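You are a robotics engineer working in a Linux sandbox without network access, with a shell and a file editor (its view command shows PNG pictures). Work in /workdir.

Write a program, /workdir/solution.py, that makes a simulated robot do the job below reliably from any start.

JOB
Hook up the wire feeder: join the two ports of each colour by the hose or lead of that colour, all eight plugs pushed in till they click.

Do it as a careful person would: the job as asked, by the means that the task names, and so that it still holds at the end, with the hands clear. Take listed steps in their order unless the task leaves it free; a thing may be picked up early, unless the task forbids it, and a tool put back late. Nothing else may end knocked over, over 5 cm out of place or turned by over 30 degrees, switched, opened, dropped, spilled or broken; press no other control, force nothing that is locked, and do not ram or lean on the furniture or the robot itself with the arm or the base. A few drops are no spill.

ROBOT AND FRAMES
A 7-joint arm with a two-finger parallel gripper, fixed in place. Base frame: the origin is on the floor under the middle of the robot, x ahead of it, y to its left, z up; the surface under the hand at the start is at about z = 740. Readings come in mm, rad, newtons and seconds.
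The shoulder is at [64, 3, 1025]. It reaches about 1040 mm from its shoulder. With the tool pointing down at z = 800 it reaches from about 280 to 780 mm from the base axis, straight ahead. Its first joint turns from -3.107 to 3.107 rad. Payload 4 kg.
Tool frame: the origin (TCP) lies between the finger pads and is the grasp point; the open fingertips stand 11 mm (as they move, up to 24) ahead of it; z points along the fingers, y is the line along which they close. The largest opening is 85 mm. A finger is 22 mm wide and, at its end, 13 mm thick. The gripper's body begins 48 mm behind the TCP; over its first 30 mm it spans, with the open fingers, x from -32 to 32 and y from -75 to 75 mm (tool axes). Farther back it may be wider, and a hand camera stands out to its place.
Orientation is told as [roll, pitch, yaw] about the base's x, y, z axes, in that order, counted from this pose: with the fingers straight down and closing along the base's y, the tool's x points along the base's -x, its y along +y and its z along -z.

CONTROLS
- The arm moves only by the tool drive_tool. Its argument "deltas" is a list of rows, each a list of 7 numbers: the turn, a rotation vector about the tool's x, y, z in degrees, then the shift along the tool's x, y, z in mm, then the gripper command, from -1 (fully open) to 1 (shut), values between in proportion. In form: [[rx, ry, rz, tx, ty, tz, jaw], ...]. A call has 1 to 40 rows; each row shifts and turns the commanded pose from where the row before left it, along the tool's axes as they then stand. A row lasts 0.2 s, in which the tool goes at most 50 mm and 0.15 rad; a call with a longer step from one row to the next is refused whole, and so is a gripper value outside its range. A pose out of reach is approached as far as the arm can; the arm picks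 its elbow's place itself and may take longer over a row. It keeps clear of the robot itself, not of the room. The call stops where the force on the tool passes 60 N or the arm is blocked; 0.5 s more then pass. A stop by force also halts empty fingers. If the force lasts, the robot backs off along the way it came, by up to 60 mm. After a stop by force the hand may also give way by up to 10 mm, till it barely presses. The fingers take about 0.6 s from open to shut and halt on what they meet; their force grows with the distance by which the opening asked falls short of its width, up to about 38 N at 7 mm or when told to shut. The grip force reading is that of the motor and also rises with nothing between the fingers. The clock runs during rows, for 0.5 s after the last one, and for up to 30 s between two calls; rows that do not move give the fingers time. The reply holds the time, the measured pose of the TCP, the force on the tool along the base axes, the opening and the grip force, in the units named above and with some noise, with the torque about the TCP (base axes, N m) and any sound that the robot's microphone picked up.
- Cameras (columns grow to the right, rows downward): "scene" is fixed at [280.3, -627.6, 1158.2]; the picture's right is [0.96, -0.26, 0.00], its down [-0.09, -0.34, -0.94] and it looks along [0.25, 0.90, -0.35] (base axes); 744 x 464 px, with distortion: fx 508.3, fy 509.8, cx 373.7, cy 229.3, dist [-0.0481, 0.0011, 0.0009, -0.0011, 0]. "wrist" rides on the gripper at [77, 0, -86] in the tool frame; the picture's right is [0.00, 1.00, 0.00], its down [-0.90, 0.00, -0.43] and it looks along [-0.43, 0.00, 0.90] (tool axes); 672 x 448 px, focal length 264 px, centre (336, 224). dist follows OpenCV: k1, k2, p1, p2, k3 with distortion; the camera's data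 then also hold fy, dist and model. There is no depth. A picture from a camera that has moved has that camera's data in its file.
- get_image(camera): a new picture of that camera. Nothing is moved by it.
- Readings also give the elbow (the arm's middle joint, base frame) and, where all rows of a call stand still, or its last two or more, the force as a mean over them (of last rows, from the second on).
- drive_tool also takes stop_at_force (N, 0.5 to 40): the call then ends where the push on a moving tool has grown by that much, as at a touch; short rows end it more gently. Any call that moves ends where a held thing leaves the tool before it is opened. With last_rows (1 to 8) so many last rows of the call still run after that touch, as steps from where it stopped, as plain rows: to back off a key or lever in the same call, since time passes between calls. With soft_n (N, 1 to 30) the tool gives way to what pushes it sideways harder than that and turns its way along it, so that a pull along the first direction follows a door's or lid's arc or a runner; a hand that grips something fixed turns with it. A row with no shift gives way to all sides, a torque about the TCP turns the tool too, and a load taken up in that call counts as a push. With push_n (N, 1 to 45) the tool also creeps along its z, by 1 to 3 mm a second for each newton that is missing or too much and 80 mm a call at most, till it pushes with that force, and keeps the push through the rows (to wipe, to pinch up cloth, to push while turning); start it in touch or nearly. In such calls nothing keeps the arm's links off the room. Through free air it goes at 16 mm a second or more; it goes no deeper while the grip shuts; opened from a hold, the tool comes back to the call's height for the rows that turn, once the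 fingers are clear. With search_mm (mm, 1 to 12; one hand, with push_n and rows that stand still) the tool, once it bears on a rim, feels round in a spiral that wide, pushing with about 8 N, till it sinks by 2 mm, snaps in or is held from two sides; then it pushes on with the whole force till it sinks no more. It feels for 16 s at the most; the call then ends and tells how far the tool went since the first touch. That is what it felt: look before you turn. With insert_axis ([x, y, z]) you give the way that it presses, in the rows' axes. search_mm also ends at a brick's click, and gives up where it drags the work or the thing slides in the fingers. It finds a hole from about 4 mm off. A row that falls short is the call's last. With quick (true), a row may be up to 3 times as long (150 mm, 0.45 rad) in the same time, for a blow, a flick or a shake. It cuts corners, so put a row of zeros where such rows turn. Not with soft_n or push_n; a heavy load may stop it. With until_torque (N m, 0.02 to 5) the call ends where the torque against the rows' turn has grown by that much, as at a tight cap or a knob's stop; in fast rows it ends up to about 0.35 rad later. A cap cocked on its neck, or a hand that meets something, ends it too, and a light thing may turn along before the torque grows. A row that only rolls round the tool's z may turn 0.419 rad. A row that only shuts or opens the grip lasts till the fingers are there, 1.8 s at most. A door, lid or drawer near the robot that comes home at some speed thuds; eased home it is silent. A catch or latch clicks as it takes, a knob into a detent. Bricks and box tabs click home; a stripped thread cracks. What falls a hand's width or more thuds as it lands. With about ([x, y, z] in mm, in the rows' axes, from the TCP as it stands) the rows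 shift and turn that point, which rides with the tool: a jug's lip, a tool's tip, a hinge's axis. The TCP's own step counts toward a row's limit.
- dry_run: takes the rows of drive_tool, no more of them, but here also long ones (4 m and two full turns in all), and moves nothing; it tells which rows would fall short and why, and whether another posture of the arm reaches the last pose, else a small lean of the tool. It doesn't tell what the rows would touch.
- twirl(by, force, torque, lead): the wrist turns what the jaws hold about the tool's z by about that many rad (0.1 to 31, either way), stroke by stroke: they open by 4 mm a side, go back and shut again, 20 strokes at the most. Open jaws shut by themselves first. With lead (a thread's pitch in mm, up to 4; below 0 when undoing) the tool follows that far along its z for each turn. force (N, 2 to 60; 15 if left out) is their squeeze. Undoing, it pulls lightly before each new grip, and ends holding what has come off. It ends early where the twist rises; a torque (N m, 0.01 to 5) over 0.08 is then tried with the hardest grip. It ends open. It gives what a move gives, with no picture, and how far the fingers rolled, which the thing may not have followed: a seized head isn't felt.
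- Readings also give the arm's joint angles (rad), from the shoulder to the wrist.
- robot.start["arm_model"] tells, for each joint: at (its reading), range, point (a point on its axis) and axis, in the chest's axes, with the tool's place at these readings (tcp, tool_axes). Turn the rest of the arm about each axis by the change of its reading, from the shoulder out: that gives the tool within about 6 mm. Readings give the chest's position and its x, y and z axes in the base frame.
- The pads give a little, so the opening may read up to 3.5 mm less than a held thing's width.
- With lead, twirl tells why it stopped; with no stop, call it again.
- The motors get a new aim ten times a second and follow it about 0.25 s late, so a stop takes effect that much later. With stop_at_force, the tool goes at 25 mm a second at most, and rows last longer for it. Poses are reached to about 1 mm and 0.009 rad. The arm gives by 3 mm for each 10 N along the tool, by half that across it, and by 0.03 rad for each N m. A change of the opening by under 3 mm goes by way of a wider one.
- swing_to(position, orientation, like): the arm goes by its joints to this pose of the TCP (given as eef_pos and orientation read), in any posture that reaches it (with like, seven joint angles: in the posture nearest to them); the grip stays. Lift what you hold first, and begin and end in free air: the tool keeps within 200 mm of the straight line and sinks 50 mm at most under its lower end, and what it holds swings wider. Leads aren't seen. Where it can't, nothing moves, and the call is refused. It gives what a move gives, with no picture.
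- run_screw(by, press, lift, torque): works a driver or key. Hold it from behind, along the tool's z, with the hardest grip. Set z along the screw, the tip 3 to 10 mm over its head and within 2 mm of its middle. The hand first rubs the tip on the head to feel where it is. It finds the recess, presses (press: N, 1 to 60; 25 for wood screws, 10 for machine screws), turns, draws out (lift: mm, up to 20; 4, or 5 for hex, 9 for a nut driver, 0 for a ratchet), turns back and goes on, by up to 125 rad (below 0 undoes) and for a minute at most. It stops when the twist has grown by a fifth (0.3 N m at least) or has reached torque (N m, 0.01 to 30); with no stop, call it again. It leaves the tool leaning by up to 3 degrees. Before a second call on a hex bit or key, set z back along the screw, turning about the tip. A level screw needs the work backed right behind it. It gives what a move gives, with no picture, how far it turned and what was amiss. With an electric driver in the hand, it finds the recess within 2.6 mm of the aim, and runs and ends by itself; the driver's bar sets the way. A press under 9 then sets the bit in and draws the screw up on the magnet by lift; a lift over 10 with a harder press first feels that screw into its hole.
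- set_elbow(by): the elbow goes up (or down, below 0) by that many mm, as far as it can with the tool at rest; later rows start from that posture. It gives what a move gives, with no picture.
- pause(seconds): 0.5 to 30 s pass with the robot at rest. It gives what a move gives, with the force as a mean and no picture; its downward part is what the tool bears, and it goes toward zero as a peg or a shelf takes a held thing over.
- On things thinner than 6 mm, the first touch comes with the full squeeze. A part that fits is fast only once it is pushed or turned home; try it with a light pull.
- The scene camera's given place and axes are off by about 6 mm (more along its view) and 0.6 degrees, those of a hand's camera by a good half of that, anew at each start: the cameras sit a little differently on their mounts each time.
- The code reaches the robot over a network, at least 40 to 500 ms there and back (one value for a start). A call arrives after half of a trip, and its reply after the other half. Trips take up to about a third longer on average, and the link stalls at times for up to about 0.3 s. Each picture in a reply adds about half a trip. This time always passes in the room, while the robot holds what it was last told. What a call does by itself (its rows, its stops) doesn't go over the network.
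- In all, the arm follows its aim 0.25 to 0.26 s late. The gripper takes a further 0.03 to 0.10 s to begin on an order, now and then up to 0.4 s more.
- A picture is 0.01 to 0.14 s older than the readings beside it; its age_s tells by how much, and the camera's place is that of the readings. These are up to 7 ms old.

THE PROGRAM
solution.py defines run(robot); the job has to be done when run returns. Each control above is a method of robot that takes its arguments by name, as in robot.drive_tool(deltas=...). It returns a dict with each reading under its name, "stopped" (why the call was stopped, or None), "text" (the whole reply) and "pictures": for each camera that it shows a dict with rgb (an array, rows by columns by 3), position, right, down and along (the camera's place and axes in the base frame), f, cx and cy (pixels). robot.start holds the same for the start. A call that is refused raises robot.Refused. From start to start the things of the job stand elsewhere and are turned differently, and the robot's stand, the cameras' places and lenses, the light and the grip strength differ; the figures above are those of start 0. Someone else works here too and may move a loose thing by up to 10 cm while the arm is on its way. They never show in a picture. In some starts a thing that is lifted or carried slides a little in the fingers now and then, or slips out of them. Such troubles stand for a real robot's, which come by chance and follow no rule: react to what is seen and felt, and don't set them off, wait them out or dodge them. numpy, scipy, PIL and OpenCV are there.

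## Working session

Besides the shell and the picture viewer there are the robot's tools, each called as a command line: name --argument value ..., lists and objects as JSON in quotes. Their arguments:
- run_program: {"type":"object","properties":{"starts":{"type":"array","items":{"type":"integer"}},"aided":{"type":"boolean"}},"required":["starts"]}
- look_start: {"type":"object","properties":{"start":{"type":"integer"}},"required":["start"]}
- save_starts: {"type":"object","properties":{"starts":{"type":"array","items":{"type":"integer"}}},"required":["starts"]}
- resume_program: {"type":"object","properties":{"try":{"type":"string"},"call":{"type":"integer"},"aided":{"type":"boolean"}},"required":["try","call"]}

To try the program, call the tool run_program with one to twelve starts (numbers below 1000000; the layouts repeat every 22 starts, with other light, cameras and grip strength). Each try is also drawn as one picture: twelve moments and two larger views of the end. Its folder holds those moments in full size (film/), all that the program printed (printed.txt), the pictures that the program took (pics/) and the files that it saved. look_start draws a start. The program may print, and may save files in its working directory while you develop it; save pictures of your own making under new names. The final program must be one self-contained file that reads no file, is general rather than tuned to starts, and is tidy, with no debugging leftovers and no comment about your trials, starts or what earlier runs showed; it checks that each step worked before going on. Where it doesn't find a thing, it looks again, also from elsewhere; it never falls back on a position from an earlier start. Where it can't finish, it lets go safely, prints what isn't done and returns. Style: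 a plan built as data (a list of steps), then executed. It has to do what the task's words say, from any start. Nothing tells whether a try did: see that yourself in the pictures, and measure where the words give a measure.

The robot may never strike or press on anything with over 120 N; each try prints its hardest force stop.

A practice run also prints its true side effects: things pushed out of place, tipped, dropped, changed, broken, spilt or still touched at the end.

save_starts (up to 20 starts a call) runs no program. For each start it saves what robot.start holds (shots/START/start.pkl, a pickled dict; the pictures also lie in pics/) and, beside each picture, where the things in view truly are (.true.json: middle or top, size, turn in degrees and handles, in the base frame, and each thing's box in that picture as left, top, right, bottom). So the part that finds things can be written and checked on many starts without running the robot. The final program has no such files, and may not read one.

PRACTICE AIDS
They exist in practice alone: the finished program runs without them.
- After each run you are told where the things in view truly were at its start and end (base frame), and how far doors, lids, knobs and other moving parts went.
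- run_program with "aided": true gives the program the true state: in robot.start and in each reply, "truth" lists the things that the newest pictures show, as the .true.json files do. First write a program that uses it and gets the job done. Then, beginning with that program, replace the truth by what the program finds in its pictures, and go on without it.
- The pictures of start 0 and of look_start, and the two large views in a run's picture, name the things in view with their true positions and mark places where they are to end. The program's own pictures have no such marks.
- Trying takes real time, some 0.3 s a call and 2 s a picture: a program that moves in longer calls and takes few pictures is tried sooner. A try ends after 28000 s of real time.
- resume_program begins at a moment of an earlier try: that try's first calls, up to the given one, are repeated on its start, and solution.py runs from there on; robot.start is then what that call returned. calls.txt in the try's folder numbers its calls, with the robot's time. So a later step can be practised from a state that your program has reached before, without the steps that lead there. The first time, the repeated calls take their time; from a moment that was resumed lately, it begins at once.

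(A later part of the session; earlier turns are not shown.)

run_program --starts '[207306,103753,536077,881412,375435,737908,231756,255716,768142,488084,29628,484151]'

```text
start 207306: the program ran to its end; ended at 586 s after 286 calls; force stops 0; side effects: none; picture: runs/058_start207306/film.png
truly, at the start (base frame, mm): red water hose middle [627.0, 300.0, 744.0]; red hose plug middle [643.0, 461.0, 749.0], turned -1.0 degrees; red hose plug middle [585.0, 143.0, 749.0], turned 160.0 degrees; blue water hose middle [542.0, 497.0, 744.0]; blue hose plug middle [587.0, 685.0, 749.0], turned -8.0 degrees; blue hose plug middle [533.0, 304.0, 749.0], turned 177.0 degrees; green gas hose middle [515.0, 43.0, 744.0]; green hose plug middle [483.0, 203.0, 749.0], turned 13.0 degrees; green hose plug middle [556.0, -114.0, 749.0], turned -167.0 degrees; yellow control lead middle [442.0, 25.0, 744.0]; yellow plug middle [413.0, 216.0, 749.0], turned 13.0 degrees; yellow plug middle [503.0, -158.0, 749.0], turned -167.0 degrees
truly, at the end (base frame, mm): red water hose middle [547.0, 324.0, 770.0]; red hose plug middle [638.0, 365.0, 780.0], turned -90.0 degrees; red hose plug middle [638.0, 286.0, 780.0], turned -89.0 degrees; blue water hose middle [541.0, 325.0, 766.0]; blue hose plug middle [637.0, 424.0, 780.0], turned -89.0 degrees; blue hose plug middle [638.0, 229.0, 780.0], turned -90.0 degrees; green gas hose middle [547.0, 80.0, 768.0]; green hose plug middle [637.0, 113.0, 780.0], turned -90.0 degrees; green hose plug middle [637.0, 40.0, 780.0], turned -90.0 degrees; yellow control lead middle [542.0, 67.0, 771.0]; yellow plug middle [637.0, 170.0, 780.0], turned -89.0 degrees; yellow plug middle [637.0, -40.0, 780.0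], turned -91.0 degrees
connect: the green plug does not lie as it was charted
All eight plugs are in.

start 103753: the program ran to its end; ended at 557 s after 287 calls; force stops 0; side effects: none; picture: runs/058_start103753/film.png
truly, at the start (base frame, mm): red water hose middle [508.0, 311.0, 744.0]; red hose plug middle [546.0, 469.0, 749.0], turned -12.0 degrees; red hose plug middle [481.0, 151.0, 749.0], turned 168.0 degrees; blue water hose middle [389.0, 362.0, 744.0]; blue hose plug middle [398.0, 555.0, 749.0], turned 2.0 degrees; blue hose plug middle [413.0, 171.0, 749.0], turned -178.0 degrees; green gas hose middle [593.0, -37.0, 746.0]; green hose plug middle [552.0, 121.0, 749.0], turned 19.0 degrees; green hose plug middle [640.0, -193.0, 749.0], turned -167.0 degrees; yellow control lead middle [590.0, -95.0, 744.0]; yellow plug middle [625.0, 94.0, 749.0], turned -5.0 degrees; yellow plug middle [592.0, -287.0, 749.0], turned 176.0 degrees
truly, at the end (base frame, mm): red water hose middle [547.0, 326.0, 772.0]; red hose plug middle [638.0, 365.0, 780.0], turned -90.0 degrees; red hose plug middle [638.0, 287.0, 780.0], turned -90.0 degrees; blue water hose middle [540.0, 328.0, 769.0]; blue hose plug middle [638.0, 425.0, 780.0], turned -90.0 degrees; blue hose plug middle [637.0, 229.0, 780.0], turned -91.0 degrees; green gas hose middle [546.0, 79.0, 773.0]; green hose plug middle [637.0, 113.0, 780.0], turned -90.0 degrees; green hose plug middle [637.0, 40.0, 780.0], turned -90.0 degrees; yellow control lead middle [543.0, 66.0, 767.0]; yellow plug middle [638.0, 171.0, 780.0], turned -90.0 degrees; yellow plug middle [637.0, -40.0, 780.0], turned -91.0 degrees
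All eight plugs are in.

start 536077: the program ran to its end; ended at 793 s after 388 calls; force stops 0; side effects: none; picture: runs/058_start536077/film.png
truly, at the start (base frame, mm): red water hose middle [599.0, 323.0, 744.0]; red hose plug middle [590.0, 485.0, 749.0], turned 5.0 degrees; red hose plug middle [618.0, 161.0, 749.0], turned -175.0 degrees; blue water hose middle [479.0, 398.0, 744.0]; blue hose plug middle [538.0, 582.0, 749.0], turned -13.0 degrees; blue hose plug middle [451.0, 207.0, 749.0], turned 167.0 degrees; green gas hose middle [601.0, -30.0, 744.0]; green hose plug middle [571.0, 130.0, 749.0], turned 12.0 degrees; green hose plug middle [639.0, -188.0, 749.0], turned -168.0 degrees; yellow control lead middle [486.0, -82.0, 744.0]; yellow plug middle [509.0, 110.0, 749.0], turned -2.0 degrees; yellow plug middle [495.0, -275.0, 749.0], turned 178.0 degrees
truly, at the end (base frame, mm): red water hose middle [547.0, 326.0, 771.0]; red hose plug middle [637.0, 365.0, 780.0], turned -91.0 degrees; red hose plug middle [638.0, 287.0, 780.0], turned -90.0 degrees; blue water hose middle [540.0, 327.0, 767.0]; blue hose plug middle [637.0, 424.0, 780.0], turned -89.0 degrees; blue hose plug middle [637.0, 229.0, 780.0], turned -91.0 degrees; green gas hose middle [547.0, 79.0, 767.0]; green hose plug middle [638.0, 113.0, 780.0], turned -90.0 degrees; green hose plug middle [637.0, 40.0, 780.0], turned -90.0 degrees; yellow control lead middle [542.0, 65.0, 770.0]; yellow plug middle [637.0, 170.0, 780.0], turned -89.0 degrees; yellow plug middle [637.0, -40.0, 780.0], turned -90.0 degrees
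connect: the hand or the lead has snagged
All eight plugs are in.

start 881412: the program ran to its end; ended at 657 s after 320 calls; force stops 0; side effects: none; picture: runs/058_start881412/film.png
truly, at the start (base frame, mm): red water hose middle [553.0, 362.0, 744.0]; red hose plug middle [540.0, 524.0, 749.0], turned 6.0 degrees; red hose plug middle [576.0, 201.0, 749.0], turned -174.0 degrees; blue water hose middle [473.0, 448.0, 744.0]; blue hose plug middle [465.0, 641.0, 749.0], turned 7.0 degrees; blue hose plug middle [513.0, 259.0, 749.0], turned -173.0 degrees; green gas hose middle [498.0, 108.0, 744.0]; green hose plug middle [454.0, 265.0, 749.0], turned 17.0 degrees; green hose plug middle [550.0, -46.0, 749.0], turned -163.0 degrees; yellow control lead middle [498.0, -62.0, 744.0]; yellow plug middle [469.0, 129.0, 749.0], turned 14.0 degrees; yellow plug middle [559.0, -246.0, 749.0], turned -167.0 degrees
truly, at the end (base frame, mm): red water hose middle [547.0, 324.0, 771.0]; red hose plug middle [638.0, 365.0, 780.0], turned -90.0 degrees; red hose plug middle [638.0, 287.0, 780.0], turned -90.0 degrees; blue water hose middle [541.0, 327.0, 768.0]; blue hose plug middle [638.0, 425.0, 780.0], turned -90.0 degrees; blue hose plug middle [637.0, 229.0, 780.0], turned -91.0 degrees; green gas hose middle [547.0, 80.0, 768.0]; green hose plug middle [637.0, 113.0, 780.0], turned -90.0 degrees; green hose plug middle [637.0, 40.0, 780.0], turned -90.0 degrees; yellow control lead middle [542.0, 65.0, 771.0]; yellow plug middle [637.0, 170.0, 780.0], turned -89.0 degrees; yellow plug middle [637.0, -40.0, 780.0], turned -91.0 degrees
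All eight plugs are in.

start 375435: the program ran to its end; ended at 812 s after 441 calls; force stops 0; side effects: none; picture: runs/058_start375435/film.png
truly, at the start (base frame, mm): red water hose middle [579.0, 393.0, 744.0]; red hose plug middle [597.0, 554.0, 749.0], turned -5.0 degrees; red hose plug middle [571.0, 230.0, 749.0], turned 175.0 degrees; blue water hose middle [424.0, 337.0, 744.0]; blue hose plug middle [478.0, 522.0, 749.0], turned -11.0 degrees; blue hose plug middle [402.0, 145.0, 749.0], turned 169.0 degrees; green gas hose middle [600.0, -13.0, 744.0]; green hose plug middle [583.0, 148.0, 749.0], turned 8.0 degrees; green hose plug middle [625.0, -174.0, 749.0], turned -172.0 degrees; yellow control lead middle [449.0, 35.0, 744.0]; yellow plug middle [514.0, 217.0, 749.0], turned -15.0 degrees; yellow plug middle [416.0, -156.0, 749.0], turned 165.0 degrees
truly, at the end (base frame, mm): red water hose middle [547.0, 325.0, 771.0]; red hose plug middle [638.0, 365.0, 780.0], turned -90.0 degrees; red hose plug middle [638.0, 286.0, 780.0], turned -90.0 degrees; blue water hose middle [541.0, 327.0, 766.0]; blue hose plug middle [638.0, 425.0, 780.0], turned -90.0 degrees; blue hose plug middle [637.0, 229.0, 779.0], turned -90.0 degrees; green gas hose middle [547.0, 78.0, 768.0]; green hose plug middle [637.0, 113.0, 780.0], turned -90.0 degrees; green hose plug middle [637.0, 40.0, 780.0], turned -90.0 degrees; yellow control lead middle [542.0, 65.0, 771.0]; yellow plug middle [637.0, 170.0, 780.0], turned -89.0 degrees; yellow plug middle [637.0, -40.0, 780.0], turned -91.0 degrees
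connect: there is no place to take hold of the yellow lead
connect: there is no place to take hold of the yellow lead
connect: there is no place to take hold of the yellow lead
connect: there is no place to take hold of the yellow lead
connect: there is no place to take hold of the yellow lead
connect: there is no place to take hold of the yellow lead
connect: something is under the fingers beside the blue plug
All eight plugs are in.

start 737908: the program ran to its end; ended at 742 s after 337 calls; force stops 0; side effects: none; picture: runs/058_start737908/film.png
truly, at the start (base frame, mm): red water hose middle [362.0, 264.0, 744.0]; red hose plug middle [299.0, 414.0, 749.0], turned 24.0 degrees; red hose plug middle [433.0, 118.0, 749.0], turned -156.0 degrees; blue water hose middle [213.0, 324.0, 744.0]; blue hose plug middle [89.0, 473.0, 749.0], turned 45.0 degrees; blue hose plug middle [359.0, 198.0, 749.0], turned -136.0 degrees; green gas hose middle [709.0, 124.0, 744.0]; green hose plug middle [578.0, 221.0, 749.0], turned 55.0 degrees; green hose plug middle [844.0, 35.0, 749.0], turned -125.0 degrees; yellow control lead middle [614.0, 172.0, 746.0]; yellow plug middle [451.0, 278.0, 749.0], turned 62.0 degrees; yellow plug middle [792.0, 99.0, 749.0], turned -118.0 degrees
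truly, at the end (base frame, mm): red water hose middle [369.0, 333.0, 770.0]; red hose plug middle [405.0, 426.0, 780.0], turned -45.0 degrees; red hose plug middle [460.0, 371.0, 780.0], turned -45.0 degrees; blue water hose middle [364.0, 330.0, 767.0]; blue hose plug middle [362.0, 468.0, 780.0], turned -45.0 degrees; blue hose plug middle [501.0, 330.0, 780.0], turned -46.0 degrees; green gas hose middle [543.0, 159.0, 768.0]; green hose plug middle [583.0, 248.0, 780.0], turned -46.0 degrees; green hose plug middle [635.0, 196.0, 780.0], turned -45.0 degrees; yellow control lead middle [549.0, 150.0, 769.0]; yellow plug middle [542.0, 289.0, 780.0], turned 135.0 degrees; yellow plug middle [691.0, 140.0, 780.0], turned 135.0 degrees
All eight plugs are in.

start 231756: the program ran to its end; ended at 669 s after 339 calls; force stops 0; side effects: none; picture: runs/058_start231756/film.png
truly, at the start (base frame, mm): red water hose middle [614.0, 376.0, 744.0]; red hose plug middle [664.0, 531.0, 749.0], turned -16.0 degrees; red hose plug middle [573.0, 219.0, 749.0], turned 164.0 degrees; blue water hose middle [401.0, 331.0, 744.0]; blue hose plug middle [426.0, 523.0, 749.0], turned -2.0 degrees; blue hose plug middle [410.0, 138.0, 749.0], turned 178.0 degrees; green gas hose middle [486.0, 4.0, 744.0]; green hose plug middle [491.0, 166.0, 749.0], turned 0.0 degrees; green hose plug middle [491.0, -159.0, 749.0], turned 180.0 degrees; yellow control lead middle [620.0, -15.0, 744.0]; yellow plug middle [623.0, 178.0, 749.0], turned 4.0 degrees; yellow plug middle [649.0, -206.0, 749.0], turned -176.0 degrees
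truly, at the end (base frame, mm): red water hose middle [547.0, 324.0, 770.0]; red hose plug middle [638.0, 365.0, 780.0], turned -90.0 degrees; red hose plug middle [638.0, 287.0, 780.0], turned -90.0 degrees; blue water hose middle [541.0, 327.0, 766.0]; blue hose plug middle [638.0, 425.0, 780.0], turned -90.0 degrees; blue hose plug middle [637.0, 229.0, 780.0], turned -91.0 degrees; green gas hose middle [547.0, 79.0, 767.0]; green hose plug middle [637.0, 113.0, 780.0], turned -90.0 degrees; green hose plug middle [637.0, 40.0, 780.0], turned -90.0 degrees; yellow control lead middle [543.0, 65.0, 770.0]; yellow plug middle [638.0, 171.0, 780.0], turned -90.0 degrees; yellow plug middle [637.0, -40.0, 780.0], turned -91.0 degrees
All eight plugs are in.

start 255716: the program ran to its end; ended at 690 s after 340 calls; force stops 0; side effects: none; picture: runs/058_start255716/film.png
truly, at the start (base frame, mm): red water hose middle [348.0, 394.0, 744.0]; red hose plug middle [245.0, 519.0, 749.0], turned 41.0 degrees; red hose plug middle [460.0, 276.0, 749.0], turned -139.0 degrees; blue water hose middle [283.0, 297.0, 744.0]; blue hose plug middle [165.0, 450.0, 749.0], turned 43.0 degrees; blue hose plug middle [426.0, 167.0, 749.0], turned -137.0 degrees; green gas hose middle [652.0, 115.0, 744.0]; green hose plug middle [539.0, 232.0, 749.0], turned 45.0 degrees; green hose plug middle [770.0, 3.0, 749.0], turned -135.0 degrees; yellow control lead middle [518.0, 46.0, 744.0]; yellow plug middle [367.0, 167.0, 749.0], turned 56.0 degrees; yellow plug middle [686.0, -49.0, 749.0], turned -124.0 degrees
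truly, at the end (base frame, mm): red water hose middle [369.0, 333.0, 770.0]; red hose plug middle [405.0, 426.0, 780.0], turned -45.0 degrees; red hose plug middle [460.0, 370.0, 780.0], turned -44.0 degrees; blue water hose middle [363.0, 331.0, 766.0]; blue hose plug middle [362.0, 468.0, 780.0], turned -45.0 degrees; blue hose plug middle [501.0, 330.0, 780.0], turned -45.0 degrees; green gas hose middle [543.0, 160.0, 768.0]; green hose plug middle [583.0, 248.0, 780.0], turned -45.0 degrees; green hose plug middle [635.0, 196.0, 780.0], turned -45.0 degrees; yellow control lead middle [549.0, 147.0, 771.0]; yellow plug middle [542.0, 289.0, 780.0], turned -44.0 degrees; yellow plug middle [691.0, 140.0, 780.0], turned -45.0 degrees
All eight plugs are in.

start 768142: the program ran to its end; ended at 712 s after 349 calls; force stops 0; side effects: none; picture: runs/058_start768142/film.png
truly, at the start (base frame, mm): red water hose middle [584.0, 327.0, 744.0]; red hose plug middle [564.0, 488.0, 749.0], turned 9.0 degrees; red hose plug middle [614.0, 167.0, 749.0], turned -171.0 degrees; blue water hose middle [637.0, 523.0, 744.0]; blue hose plug middle [684.0, 711.0, 749.0], turned -9.0 degrees; blue hose plug middle [622.0, 331.0, 749.0], turned 171.0 degrees; green gas hose middle [453.0, 92.0, 744.0]; green hose plug middle [488.0, 251.0, 749.0], turned -11.0 degrees; green hose plug middle [426.0, -68.0, 749.0], turned 169.0 degrees; yellow control lead middle [538.0, -92.0, 744.0]; yellow plug middle [539.0, 101.0, 749.0], turned 5.0 degrees; yellow plug middle [570.0, -283.0, 749.0], turned -175.0 degrees
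truly, at the end (base frame, mm): red water hose middle [547.0, 324.0, 774.0]; red hose plug middle [638.0, 365.0, 780.0], turned -90.0 degrees; red hose plug middle [637.0, 286.0, 780.0], turned -89.0 degrees; blue water hose middle [542.0, 330.0, 780.0]; blue hose plug middle [638.0, 425.0, 780.0], turned 89.0 degrees; blue hose plug middle [638.0, 229.0, 780.0], turned 91.0 degrees; green gas hose middle [547.0, 79.0, 768.0]; green hose plug middle [638.0, 113.0, 780.0], turned -90.0 degrees; green hose plug middle [638.0, 40.0, 780.0], turned -90.0 degrees; yellow control lead middle [543.0, 65.0, 770.0]; yellow plug middle [638.0, 171.0, 780.0], turned -90.0 degrees; yellow plug middle [637.0, -40.0, 780.0], turned -90.0 degrees
All eight plugs are in.

start 488084: the program ran to its end; ended at 690 s after 318 calls; force stops 0; side effects: none; picture: runs/058_start488084/film.png
truly, at the start (base frame, mm): red water hose middle [586.0, 373.0, 744.0]; red hose plug middle [611.0, 534.0, 749.0], turned -7.0 degrees; red hose plug middle [570.0, 211.0, 749.0], turned 173.0 degrees; blue water hose middle [474.0, 468.0, 744.0]; blue hose plug middle [502.0, 659.0, 749.0], turned -4.0 degrees; blue hose plug middle [478.0, 275.0, 749.0], turned 176.0 degrees; green gas hose middle [527.0, 0.0, 744.0]; green hose plug middle [470.0, 153.0, 749.0], turned 22.0 degrees; green hose plug middle [592.0, -149.0, 749.0], turned -158.0 degrees; yellow control lead middle [601.0, -63.0, 744.0]; yellow plug middle [626.0, 128.0, 749.0], turned -3.0 degrees; yellow plug middle [607.0, -257.0, 749.0], turned 177.0 degrees
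truly, at the end (base frame, mm): red water hose middle [547.0, 324.0, 772.0]; red hose plug middle [638.0, 365.0, 780.0], turned -90.0 degrees; red hose plug middle [637.0, 286.0, 780.0], turned -89.0 degrees; blue water hose middle [541.0, 327.0, 768.0]; blue hose plug middle [638.0, 425.0, 780.0], turned -90.0 degrees; blue hose plug middle [637.0, 229.0, 780.0], turned -91.0 degrees; green gas hose middle [546.0, 79.0, 771.0]; green hose plug middle [637.0, 113.0, 780.0], turned -91.0 degrees; green hose plug middle [637.0, 40.0, 780.0], turned -90.0 degrees; yellow control lead middle [542.0, 70.0, 767.0]; yellow plug middle [637.0, 170.0, 780.0], turned -89.0 degrees; yellow plug middle [637.0, -40.0, 780.0], turned -92.0 degrees
All eight plugs are in.

start 29628: the program ran to its end; ended at 680 s after 327 calls; force stops 0; side effects: none; picture: runs/058_start29628/film.png
truly, at the start (base frame, mm): red water hose middle [347.0, 406.0, 744.0]; red hose plug middle [227.0, 516.0, 749.0], turned 49.0 degrees; red hose plug middle [473.0, 303.0, 749.0], turned -131.0 degrees; blue water hose middle [251.0, 271.0, 744.0]; blue hose plug middle [100.0, 391.0, 749.0], turned 57.0 degrees; blue hose plug middle [421.0, 179.0, 749.0], turned -124.0 degrees; green gas hose middle [643.0, 120.0, 744.0]; green hose plug middle [522.0, 230.0, 749.0], turned 49.0 degrees; green hose plug middle [768.0, 18.0, 749.0], turned -131.0 degrees; yellow control lead middle [446.0, 40.0, 744.0]; yellow plug middle [334.0, 197.0, 749.0], turned 40.0 degrees; yellow plug middle [583.0, -97.0, 749.0], turned -140.0 degrees
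truly, at the end (base frame, mm): red water hose middle [368.0, 334.0, 772.0]; red hose plug middle [404.0, 426.0, 780.0], turned -46.0 degrees; red hose plug middle [460.0, 371.0, 780.0], turned -45.0 degrees; blue water hose middle [363.0, 331.0, 767.0]; blue hose plug middle [362.0, 469.0, 780.0], turned -45.0 degrees; blue hose plug middle [500.0, 330.0, 780.0], turned -46.0 degrees; green gas hose middle [543.0, 159.0, 768.0]; green hose plug middle [583.0, 248.0, 780.0], turned -45.0 degrees; green hose plug middle [635.0, 196.0, 780.0], turned -45.0 degrees; yellow control lead middle [549.0, 146.0, 771.0]; yellow plug middle [542.0, 288.0, 780.0], turned -44.0 degrees; yellow plug middle [691.0, 140.0, 780.0], turned -46.0 degrees
All eight plugs are in.

start 484151: the program ran to its end; ended at 695 s after 342 calls; force stops 0; side effects: none; picture: runs/058_start484151/film.png
truly, at the start (base frame, mm): red water hose middle [334.0, 397.0, 744.0]; red hose plug middle [219.0, 513.0, 749.0], turned 46.0 degrees; red hose plug middle [455.0, 289.0, 749.0], turned -134.0 degrees; blue water hose middle [395.0, 101.0, 744.0]; blue hose plug middle [289.0, 264.0, 749.0], turned 42.0 degrees; blue hose plug middle [512.0, -55.0, 749.0], turned -150.0 degrees; green gas hose middle [451.0, 126.0, 744.0]; green hose plug middle [357.0, 257.0, 749.0], turned 35.0 degrees; green hose plug middle [561.0, 6.0, 749.0], turned -138.0 degrees; yellow control lead middle [633.0, 75.0, 744.0]; yellow plug middle [504.0, 219.0, 749.0], turned 46.0 degrees; yellow plug middle [783.0, -46.0, 749.0], turned -134.0 degrees
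truly, at the end (base frame, mm): red water hose middle [369.0, 333.0, 771.0]; red hose plug middle [405.0, 426.0, 780.0], turned -45.0 degrees; red hose plug middle [460.0, 370.0, 780.0], turned -44.0 degrees; blue water hose middle [362.0, 332.0, 766.0]; blue hose plug middle [362.0, 468.0, 780.0], turned -45.0 degrees; blue hose plug middle [500.0, 330.0, 780.0], turned -46.0 degrees; green gas hose middle [542.0, 160.0, 771.0]; green hose plug middle [583.0, 248.0, 780.0], turned -46.0 degrees; green hose plug middle [635.0, 196.0, 780.0], turned -45.0 degrees; yellow control lead middle [549.0, 148.0, 766.0]; yellow plug middle [542.0, 289.0, 780.0], turned -45.0 degrees; yellow plug middle [691.0, 140.0, 780.0], turned -46.0 degrees
All eight plugs are in.
```

```bash
cd /workdir && cmp solution.py dev/final_058.py && echo same && wc -l solution.py && ls runs | tail -15
```

```text
same
1680 solution.py
057_start747204
057_start773478
057_start983355
058_start103753
058_start207306
058_start231756
058_start255716
058_start29628
058_start375435
058_start484151
058_start488084
058_start536077
058_start737908
058_start768142
058_start881412
```

run_program --starts '[784186,157192,848879,373245,611349,82565,614093,908831,245735,874322]'

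```text
start 784186: the program ran to its end; ended at 733 s after 354 calls; force stops 0; side effects: none; picture: runs/059_start784186/film.png
truly, at the start (base frame, mm): red water hose middle [627.0, 449.0, 744.0]; red hose plug middle [666.0, 607.0, 749.0], turned -12.0 degrees; red hose plug middle [597.0, 290.0, 749.0], turned 168.0 degrees; blue water hose middle [511.0, 471.0, 744.0]; blue hose plug middle [521.0, 664.0, 749.0], turned 2.0 degrees; blue hose plug middle [533.0, 279.0, 749.0], turned -178.0 degrees; green gas hose middle [575.0, -6.0, 744.0]; green hose plug middle [571.0, 157.0, 749.0], turned 3.0 degrees; green hose plug middle [588.0, -168.0, 749.0], turned -177.0 degrees; yellow control lead middle [444.0, -7.0, 744.0]; yellow plug middle [502.0, 177.0, 749.0], turned -13.0 degrees; yellow plug middle [418.0, -198.0, 749.0], turned 167.0 degrees
truly, at the end (base frame, mm): red water hose middle [547.0, 325.0, 771.0]; red hose plug middle [637.0, 365.0, 780.0], turned -91.0 degrees; red hose plug middle [638.0, 287.0, 780.0], turned -90.0 degrees; blue water hose middle [541.0, 327.0, 766.0]; blue hose plug middle [638.0, 425.0, 780.0], turned -90.0 degrees; blue hose plug middle [638.0, 229.0, 780.0], turned -90.0 degrees; green gas hose middle [547.0, 78.0, 768.0]; green hose plug middle [637.0, 113.0, 780.0], turned -90.0 degrees; green hose plug middle [637.0, 40.0, 780.0], turned -90.0 degrees; yellow control lead middle [542.0, 65.0, 771.0]; yellow plug middle [637.0, 170.0, 780.0], turned -89.0 degrees; yellow plug middle [637.0, -40.0, 780.0], turned -91.0 degrees
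connect: the blue plug does not lie as it was charted
All eight plugs are in.

start 157192: the program ran to its end; ended at 727 s after 343 calls; force stops 0; side effects: none; picture: runs/059_start157192/film.png
truly, at the start (base frame, mm): red water hose middle [593.0, 437.0, 744.0]; red hose plug middle [576.0, 598.0, 749.0], turned 8.0 degrees; red hose plug middle [620.0, 276.0, 749.0], turned -172.0 degrees; blue water hose middle [502.0, 466.0, 744.0]; blue hose plug middle [489.0, 659.0, 749.0], turned 9.0 degrees; blue hose plug middle [547.0, 278.0, 749.0], turned -171.0 degrees; green gas hose middle [628.0, -33.0, 744.0]; green hose plug middle [625.0, 129.0, 749.0], turned 2.0 degrees; green hose plug middle [639.0, -196.0, 749.0], turned -178.0 degrees; yellow control lead middle [430.0, -36.0, 744.0]; yellow plug middle [461.0, 155.0, 749.0], turned -5.0 degrees; yellow plug middle [430.0, -229.0, 749.0], turned 175.0 degrees
truly, at the end (base frame, mm): red water hose middle [547.0, 326.0, 771.0]; red hose plug middle [637.0, 365.0, 780.0], turned -91.0 degrees; red hose plug middle [638.0, 287.0, 780.0], turned -90.0 degrees; blue water hose middle [541.0, 328.0, 769.0]; blue hose plug middle [638.0, 425.0, 780.0], turned -90.0 degrees; blue hose plug middle [637.0, 229.0, 780.0], turned -91.0 degrees; green gas hose middle [547.0, 78.0, 767.0]; green hose plug middle [638.0, 113.0, 780.0], turned -90.0 degrees; green hose plug middle [637.0, 40.0, 780.0], turned -90.0 degrees; yellow control lead middle [542.0, 66.0, 770.0]; yellow plug middle [638.0, 171.0, 780.0], turned -90.0 degrees; yellow plug middle [637.0, -40.0, 780.0], turned -91.0 degrees
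connect: something is under the fingers beside the blue plug
All eight plugs are in.

start 848879: the program ran to its end; ended at 722 s after 377 calls; force stops 0; side effects: none; picture: runs/059_start848879/film.png
truly, at the start (base frame, mm): red water hose middle [577.0, 449.0, 744.0]; red hose plug middle [574.0, 612.0, 749.0], turned 3.0 degrees; red hose plug middle [589.0, 287.0, 749.0], turned -177.0 degrees; blue water hose middle [474.0, 436.0, 744.0]; blue hose plug middle [435.0, 625.0, 749.0], turned 17.0 degrees; blue hose plug middle [544.0, 256.0, 749.0], turned -164.0 degrees; green gas hose middle [620.0, -65.0, 744.0]; green hose plug middle [608.0, 97.0, 749.0], turned 6.0 degrees; green hose plug middle [641.0, -226.0, 749.0], turned -174.0 degrees; yellow control lead middle [472.0, 80.0, 744.0]; yellow plug middle [436.0, 270.0, 749.0], turned 16.0 degrees; yellow plug middle [539.0, -101.0, 749.0], turned -164.0 degrees
truly, at the end (base frame, mm): red water hose middle [547.0, 325.0, 771.0]; red hose plug middle [638.0, 365.0, 780.0], turned -90.0 degrees; red hose plug middle [637.0, 287.0, 780.0], turned -90.0 degrees; blue water hose middle [541.0, 327.0, 767.0]; blue hose plug middle [638.0, 425.0, 780.0], turned -90.0 degrees; blue hose plug middle [637.0, 229.0, 780.0], turned -91.0 degrees; green gas hose middle [547.0, 75.0, 767.0]; green hose plug middle [638.0, 113.0, 780.0], turned -90.0 degrees; green hose plug middle [637.0, 39.0, 780.0], turned -89.0 degrees; yellow control lead middle [542.0, 65.0, 770.0]; yellow plug middle [637.0, 170.0, 780.0], turned -89.0 degrees; yellow plug middle [637.0, -40.0, 780.0], turned -90.0 degrees
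connect: the hand or the lead has snagged
All eight plugs are in.

start 373245: the program ran to its end; ended at 738 s after 388 calls; force stops 0; side effects: none; picture: runs/059_start373245/film.png
truly, at the start (base frame, mm): red water hose middle [602.0, 356.0, 744.0]; red hose plug middle [596.0, 519.0, 749.0], turned 4.0 degrees; red hose plug middle [618.0, 194.0, 749.0], turned -176.0 degrees; blue water hose middle [457.0, 349.0, 744.0]; blue hose plug middle [476.0, 541.0, 749.0], turned -1.0 degrees; blue hose plug middle [470.0, 156.0, 749.0], turned 179.0 degrees; green gas hose middle [597.0, -48.0, 744.0]; green hose plug middle [619.0, 113.0, 749.0], turned -6.0 degrees; green hose plug middle [583.0, -210.0, 749.0], turned 174.0 degrees; yellow control lead middle [514.0, 24.0, 744.0]; yellow plug middle [549.0, 214.0, 749.0], turned -5.0 degrees; yellow plug middle [512.0, -169.0, 749.0], turned 174.0 degrees
truly, at the end (base frame, mm): red water hose middle [547.0, 327.0, 772.0]; red hose plug middle [637.0, 366.0, 780.0], turned -91.0 degrees; red hose plug middle [637.0, 287.0, 780.0], turned -90.0 degrees; blue water hose middle [541.0, 327.0, 767.0]; blue hose plug middle [637.0, 425.0, 780.0], turned -90.0 degrees; blue hose plug middle [637.0, 229.0, 780.0], turned -91.0 degrees; green gas hose middle [546.0, 80.0, 770.0]; green hose plug middle [637.0, 113.0, 780.0], turned -90.0 degrees; green hose plug middle [637.0, 40.0, 780.0], turned -90.0 degrees; yellow control lead middle [545.0, 65.0, 767.0]; yellow plug middle [637.0, 171.0, 780.0], turned 90.0 degrees; yellow plug middle [637.0, -40.0, 780.0], turned 90.0 degrees
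All eight plugs are in.

start 611349: the program ran to its end; ended at 607 s after 286 calls; force stops 0; side effects: none; picture: runs/059_start611349/film.png
truly, at the start (base frame, mm): red water hose middle [581.0, 456.0, 744.0]; red hose plug middle [568.0, 618.0, 749.0], turned 6.0 degrees; red hose plug middle [603.0, 295.0, 749.0], turned -174.0 degrees; blue water hose middle [488.0, 470.0, 744.0]; blue hose plug middle [503.0, 663.0, 749.0], turned 0.0 degrees; blue hose plug middle [506.0, 278.0, 749.0], turned -180.0 degrees; green gas hose middle [563.0, 3.0, 744.0]; green hose plug middle [570.0, 166.0, 749.0], turned -1.0 degrees; green hose plug middle [565.0, -159.0, 749.0], turned 179.0 degrees; yellow control lead middle [493.0, -67.0, 744.0]; yellow plug middle [452.0, 121.0, 749.0], turned 17.0 degrees; yellow plug middle [564.0, -247.0, 749.0], turned -163.0 degrees
truly, at the end (base frame, mm): red water hose middle [547.0, 325.0, 770.0]; red hose plug middle [637.0, 365.0, 780.0], turned -90.0 degrees; red hose plug middle [637.0, 287.0, 779.0], turned -90.0 degrees; blue water hose middle [541.0, 327.0, 766.0]; blue hose plug middle [637.0, 425.0, 780.0], turned -90.0 degrees; blue hose plug middle [637.0, 229.0, 780.0], turned -90.0 degrees; green gas hose middle [547.0, 79.0, 767.0]; green hose plug middle [637.0, 113.0, 780.0], turned -90.0 degrees; green hose plug middle [637.0, 40.0, 780.0], turned -90.0 degrees; yellow control lead middle [542.0, 66.0, 770.0]; yellow plug middle [637.0, 171.0, 780.0], turned -89.0 degrees; yellow plug middle [637.0, -40.0, 780.0], turned -90.0 degrees
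connect: something is under the fingers beside the blue plug
All eight plugs are in.

start 82565: the program ran to its end; ended at 788 s after 396 calls; force stops 0; side effects: none; picture: runs/059_start82565/film.png
truly, at the start (base frame, mm): red water hose middle [358.0, 461.0, 744.0]; red hose plug middle [278.0, 602.0, 749.0], turned 31.0 degrees; red hose plug middle [446.0, 324.0, 749.0], turned -149.0 degrees; blue water hose middle [273.0, 317.0, 744.0]; blue hose plug middle [146.0, 462.0, 749.0], turned 46.0 degrees; blue hose plug middle [423.0, 195.0, 749.0], turned -134.0 degrees; green gas hose middle [633.0, 147.0, 744.0]; green hose plug middle [506.0, 249.0, 749.0], turned 53.0 degrees; green hose plug middle [765.0, 52.0, 749.0], turned -127.0 degrees; yellow control lead middle [566.0, 2.0, 744.0]; yellow plug middle [411.0, 118.0, 749.0], turned 58.0 degrees; yellow plug middle [737.0, -86.0, 749.0], turned -122.0 degrees
truly, at the end (base frame, mm): red water hose middle [367.0, 335.0, 772.0]; red hose plug middle [404.0, 426.0, 780.0], turned -46.0 degrees; red hose plug middle [460.0, 371.0, 780.0], turned -45.0 degrees; blue water hose middle [363.0, 331.0, 766.0]; blue hose plug middle [362.0, 468.0, 780.0], turned -45.0 degrees; blue hose plug middle [501.0, 330.0, 780.0], turned -46.0 degrees; green gas hose middle [542.0, 160.0, 768.0]; green hose plug middle [583.0, 248.0, 780.0], turned -45.0 degrees; green hose plug middle [635.0, 196.0, 780.0], turned -45.0 degrees; yellow control lead middle [549.0, 147.0, 771.0]; yellow plug middle [542.0, 288.0, 780.0], turned -44.0 degrees; yellow plug middle [691.0, 140.0, 780.0], turned -46.0 degrees
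connect: something is under the fingers beside the green hose
All eight plugs are in.

start 614093: the program ran to its end; ended at 892 s after 375 calls; force stops 0; side effects: none; picture: runs/059_start614093/film.png
truly, at the start (base frame, mm): red water hose middle [572.0, 444.0, 744.0]; red hose plug middle [617.0, 600.0, 749.0], turned -14.0 degrees; red hose plug middle [536.0, 285.0, 749.0], turned 166.0 degrees; blue water hose middle [404.0, 374.0, 744.0]; blue hose plug middle [436.0, 565.0, 749.0], turned -5.0 degrees; blue hose plug middle [405.0, 181.0, 749.0], turned 175.0 degrees; green gas hose middle [537.0, -53.0, 744.0]; green hose plug middle [564.0, 107.0, 749.0], turned -8.0 degrees; green hose plug middle [519.0, -215.0, 749.0], turned 172.0 degrees; yellow control lead middle [430.0, -37.0, 744.0]; yellow plug middle [485.0, 148.0, 749.0], turned -12.0 degrees; yellow plug middle [406.0, -229.0, 749.0], turned 168.0 degrees
truly, at the end (base frame, mm): red water hose middle [499.0, 322.0, 763.0]; red hose plug middle [588.0, 365.0, 780.0], turned -90.0 degrees; red hose plug middle [587.0, 287.0, 780.0], turned -90.0 degrees; blue water hose middle [491.0, 328.0, 766.0]; blue hose plug middle [588.0, 425.0, 780.0], turned -90.0 degrees; blue hose plug middle [587.0, 229.0, 780.0], turned -91.0 degrees; green gas hose middle [497.0, 79.0, 768.0]; green hose plug middle [587.0, 113.0, 780.0], turned -90.0 degrees; green hose plug middle [587.0, 40.0, 780.0], turned -90.0 degrees; yellow control lead middle [492.0, 65.0, 771.0]; yellow plug middle [587.0, 170.0, 780.0], turned -89.0 degrees; yellow plug middle [587.0, -40.0, 780.0], turned -90.0 degrees
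connect: the fingers do not hold the green plug by its barrel
connect: the fingers do not hold the green plug by its barrel
connect: the fingers do not hold the green plug by its barrel
All eight plugs are in.

start 908831: the program ran to its end; ended at 890 s after 373 calls; force stops 0; side effects: none; picture: runs/059_start908831/film.png
truly, at the start (base frame, mm): red water hose middle [641.0, 456.0, 744.0]; red hose plug middle [688.0, 611.0, 749.0], turned -15.0 degrees; red hose plug middle [603.0, 298.0, 749.0], turned 165.0 degrees; blue water hose middle [432.0, 347.0, 744.0]; blue hose plug middle [499.0, 529.0, 749.0], turned -15.0 degrees; blue hose plug middle [396.0, 158.0, 749.0], turned 165.0 degrees; green gas hose middle [602.0, 2.0, 744.0]; green hose plug middle [581.0, 163.0, 749.0], turned 9.0 degrees; green hose plug middle [632.0, -158.0, 749.0], turned -171.0 degrees; yellow control lead middle [467.0, 78.0, 744.0]; yellow plug middle [465.0, 271.0, 749.0], turned 6.0 degrees; yellow plug middle [502.0, -112.0, 749.0], turned -175.0 degrees
truly, at the end (base frame, mm): red water hose middle [547.0, 324.0, 771.0]; red hose plug middle [638.0, 365.0, 780.0], turned -90.0 degrees; red hose plug middle [637.0, 286.0, 780.0], turned -90.0 degrees; blue water hose middle [541.0, 328.0, 767.0]; blue hose plug middle [638.0, 425.0, 780.0], turned -90.0 degrees; blue hose plug middle [637.0, 229.0, 780.0], turned -91.0 degrees; green gas hose middle [550.0, 91.0, 770.0]; green hose plug middle [637.0, 113.0, 780.0], turned -91.0 degrees; green hose plug middle [637.0, 40.0, 780.0], turned -90.0 degrees; yellow control lead middle [542.0, 73.0, 771.0]; yellow plug middle [637.0, 170.0, 780.0], turned -89.0 degrees; yellow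 plug middle [637.0, -39.0, 780.0], turned -92.0 degrees
All eight plugs are in.

start 245735: the program ran to its end; ended at 633 s after 285 calls; force stops 0; side effects: none; picture: runs/059_start245735/film.png
truly, at the start (base frame, mm): red water hose middle [341.0, 478.0, 744.0]; red hose plug middle [237.0, 602.0, 749.0], turned 42.0 degrees; red hose plug middle [453.0, 359.0, 749.0], turned -138.0 degrees; blue water hose middle [286.0, 417.0, 744.0]; blue hose plug middle [180.0, 578.0, 749.0], turned 38.0 degrees; blue hose plug middle [418.0, 275.0, 749.0], turned -142.0 degrees; green gas hose middle [511.0, 127.0, 744.0]; green hose plug middle [378.0, 219.0, 749.0], turned 57.0 degrees; green hose plug middle [650.0, 42.0, 749.0], turned -123.0 degrees; yellow control lead middle [673.0, 65.0, 744.0]; yellow plug middle [517.0, 178.0, 749.0], turned 59.0 degrees; yellow plug middle [846.0, -21.0, 749.0], turned -121.0 degrees
truly, at the end (base frame, mm): red water hose middle [368.0, 334.0, 772.0]; red hose plug middle [404.0, 426.0, 780.0], turned -46.0 degrees; red hose plug middle [460.0, 371.0, 780.0], turned -45.0 degrees; blue water hose middle [364.0, 329.0, 767.0]; blue hose plug middle [362.0, 468.0, 780.0], turned -44.0 degrees; blue hose plug middle [501.0, 330.0, 780.0], turned -45.0 degrees; green gas hose middle [543.0, 160.0, 768.0]; green hose plug middle [583.0, 248.0, 780.0], turned -45.0 degrees; green hose plug middle [635.0, 196.0, 780.0], turned -45.0 degrees; yellow control lead middle [550.0, 147.0, 771.0]; yellow plug middle [542.0, 289.0, 780.0], turned -45.0 degrees; yellow plug middle [691.0, 140.0, 780.0], turned -45.0 degrees
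All eight plugs are in.

start 874322: the program ran to its end; ended at 598 s after 262 calls; force stops 0; side effects: none; picture: runs/059_start874322/film.png
truly, at the start (base frame, mm): red water hose middle [436.0, 331.0, 744.0]; red hose plug middle [474.0, 489.0, 749.0], turned -12.0 degrees; red hose plug middle [407.0, 171.0, 749.0], turned 168.0 degrees; blue water hose middle [543.0, 443.0, 744.0]; blue hose plug middle [584.0, 632.0, 749.0], turned -7.0 degrees; blue hose plug middle [534.0, 250.0, 749.0], turned 173.0 degrees; green gas hose middle [464.0, 111.0, 744.0]; green hose plug middle [439.0, 271.0, 749.0], turned 11.0 degrees; green hose plug middle [499.0, -48.0, 749.0], turned -169.0 degrees; yellow control lead middle [521.0, 54.0, 744.0]; yellow plug middle [487.0, 244.0, 749.0], turned 15.0 degrees; yellow plug middle [587.0, -128.0, 749.0], turned -165.0 degrees
truly, at the end (base frame, mm): red water hose middle [497.0, 375.0, 772.0]; red hose plug middle [588.0, 415.0, 780.0], turned -90.0 degrees; red hose plug middle [588.0, 336.0, 780.0], turned -89.0 degrees; blue water hose middle [491.0, 377.0, 766.0]; blue hose plug middle [588.0, 475.0, 780.0], turned -90.0 degrees; blue hose plug middle [588.0, 279.0, 780.0], turned -90.0 degrees; green gas hose middle [497.0, 128.0, 768.0]; green hose plug middle [587.0, 163.0, 780.0], turned -90.0 degrees; green hose plug middle [587.0, 90.0, 780.0], turned -90.0 degrees; yellow control lead middle [492.0, 115.0, 771.0]; yellow plug middle [587.0, 220.0, 780.0], turned -89.0 degrees; yellow plug middle [587.0, 10.0, 780.0], turned -90.0 degrees
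All eight plugs are in.
```

View /workdir/runs/059_start614093/film.png

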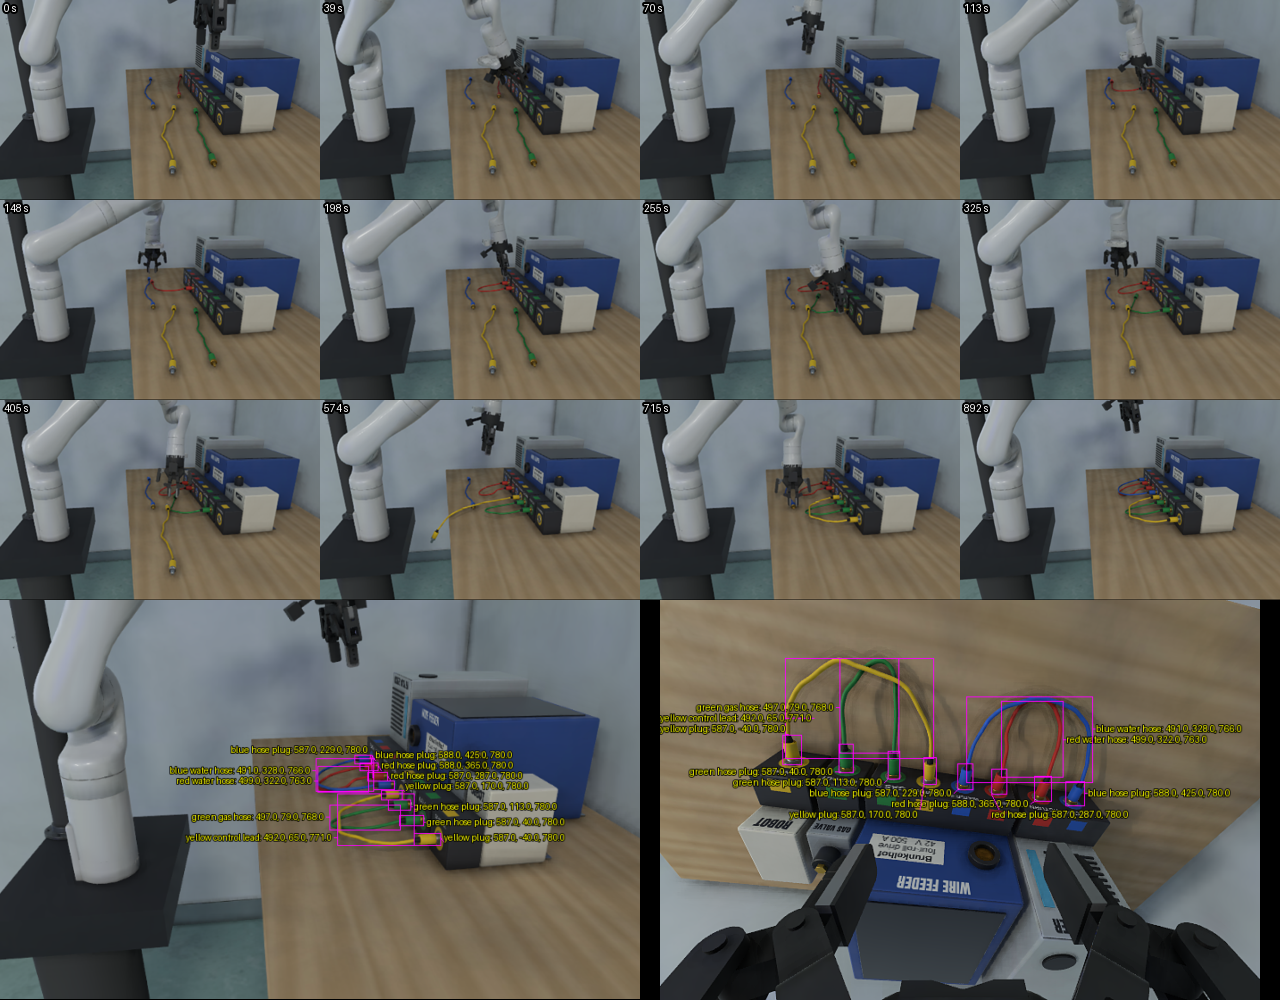

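```bash
cd /workdir && cmp solution.py dev/final_058.py && echo same; for d in runs/058_* runs/059_*; do echo "== $d: $(tr '\n' '|' < $d/printed.txt | cut -c1-400)"; done; ls runs/059_start614093; grep -nE "open\(|truth|pickle|imwrite|\.save\(|TODO|debug" solution.py
```

```text
same
== runs/058_start103753: All eight plugs are in.|
== runs/058_start207306: connect: the green plug does not lie as it was charted|All eight plugs are in.|
== runs/058_start231756: All eight plugs are in.|
== runs/058_start255716: All eight plugs are in.|
== runs/058_start29628: All eight plugs are in.|
== runs/058_start375435: connect: there is no place to take hold of the yellow lead|connect: there is no place to take hold of the yellow lead|connect: there is no place to take hold of the yellow lead|connect: there is no place to take hold of the yellow lead|connect: there is no place to take hold of the yellow lead|connect: there is no place to take hold of the yellow lead|connect: something is under the fingers beside
== runs/058_start484151: All eight plugs are in.|
== runs/058_start488084: All eight plugs are in.|
== runs/058_start536077: connect: the hand or the lead has snagged|All eight plugs are in.|
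== runs/058_start737908: All eight plugs are in.|
== runs/058_start768142: All eight plugs are in.|
== runs/058_start881412: All eight plugs are in.|
== runs/059_start157192: connect: something is under the fingers beside the blue plug|All eight plugs are in.|
== runs/059_start245735: All eight plugs are in.|
== runs/059_start373245: All eight plugs are in.|
== runs/059_start611349: connect: something is under the fingers beside the blue plug|All eight plugs are in.|
== runs/059_start614093: connect: the fingers do not hold the green plug by its barrel|connect: the fingers do not hold the green plug by its barrel|connect: the fingers do not hold the green plug by its barrel|All eight plugs are in.|
== runs/059_start784186: connect: the blue plug does not lie as it was charted|All eight plugs are in.|
== runs/059_start82565: connect: something is under the fingers beside the green hose|All eight plugs are in.|
== runs/059_start848879: connect: the hand or the lead has snagged|All eight plugs are in.|
== runs/059_start874322: All eight plugs are in.|
== runs/059_start908831: All eight plugs are in.|
calls.txt
film
film.png
pics
printed.txt
solution.py
```

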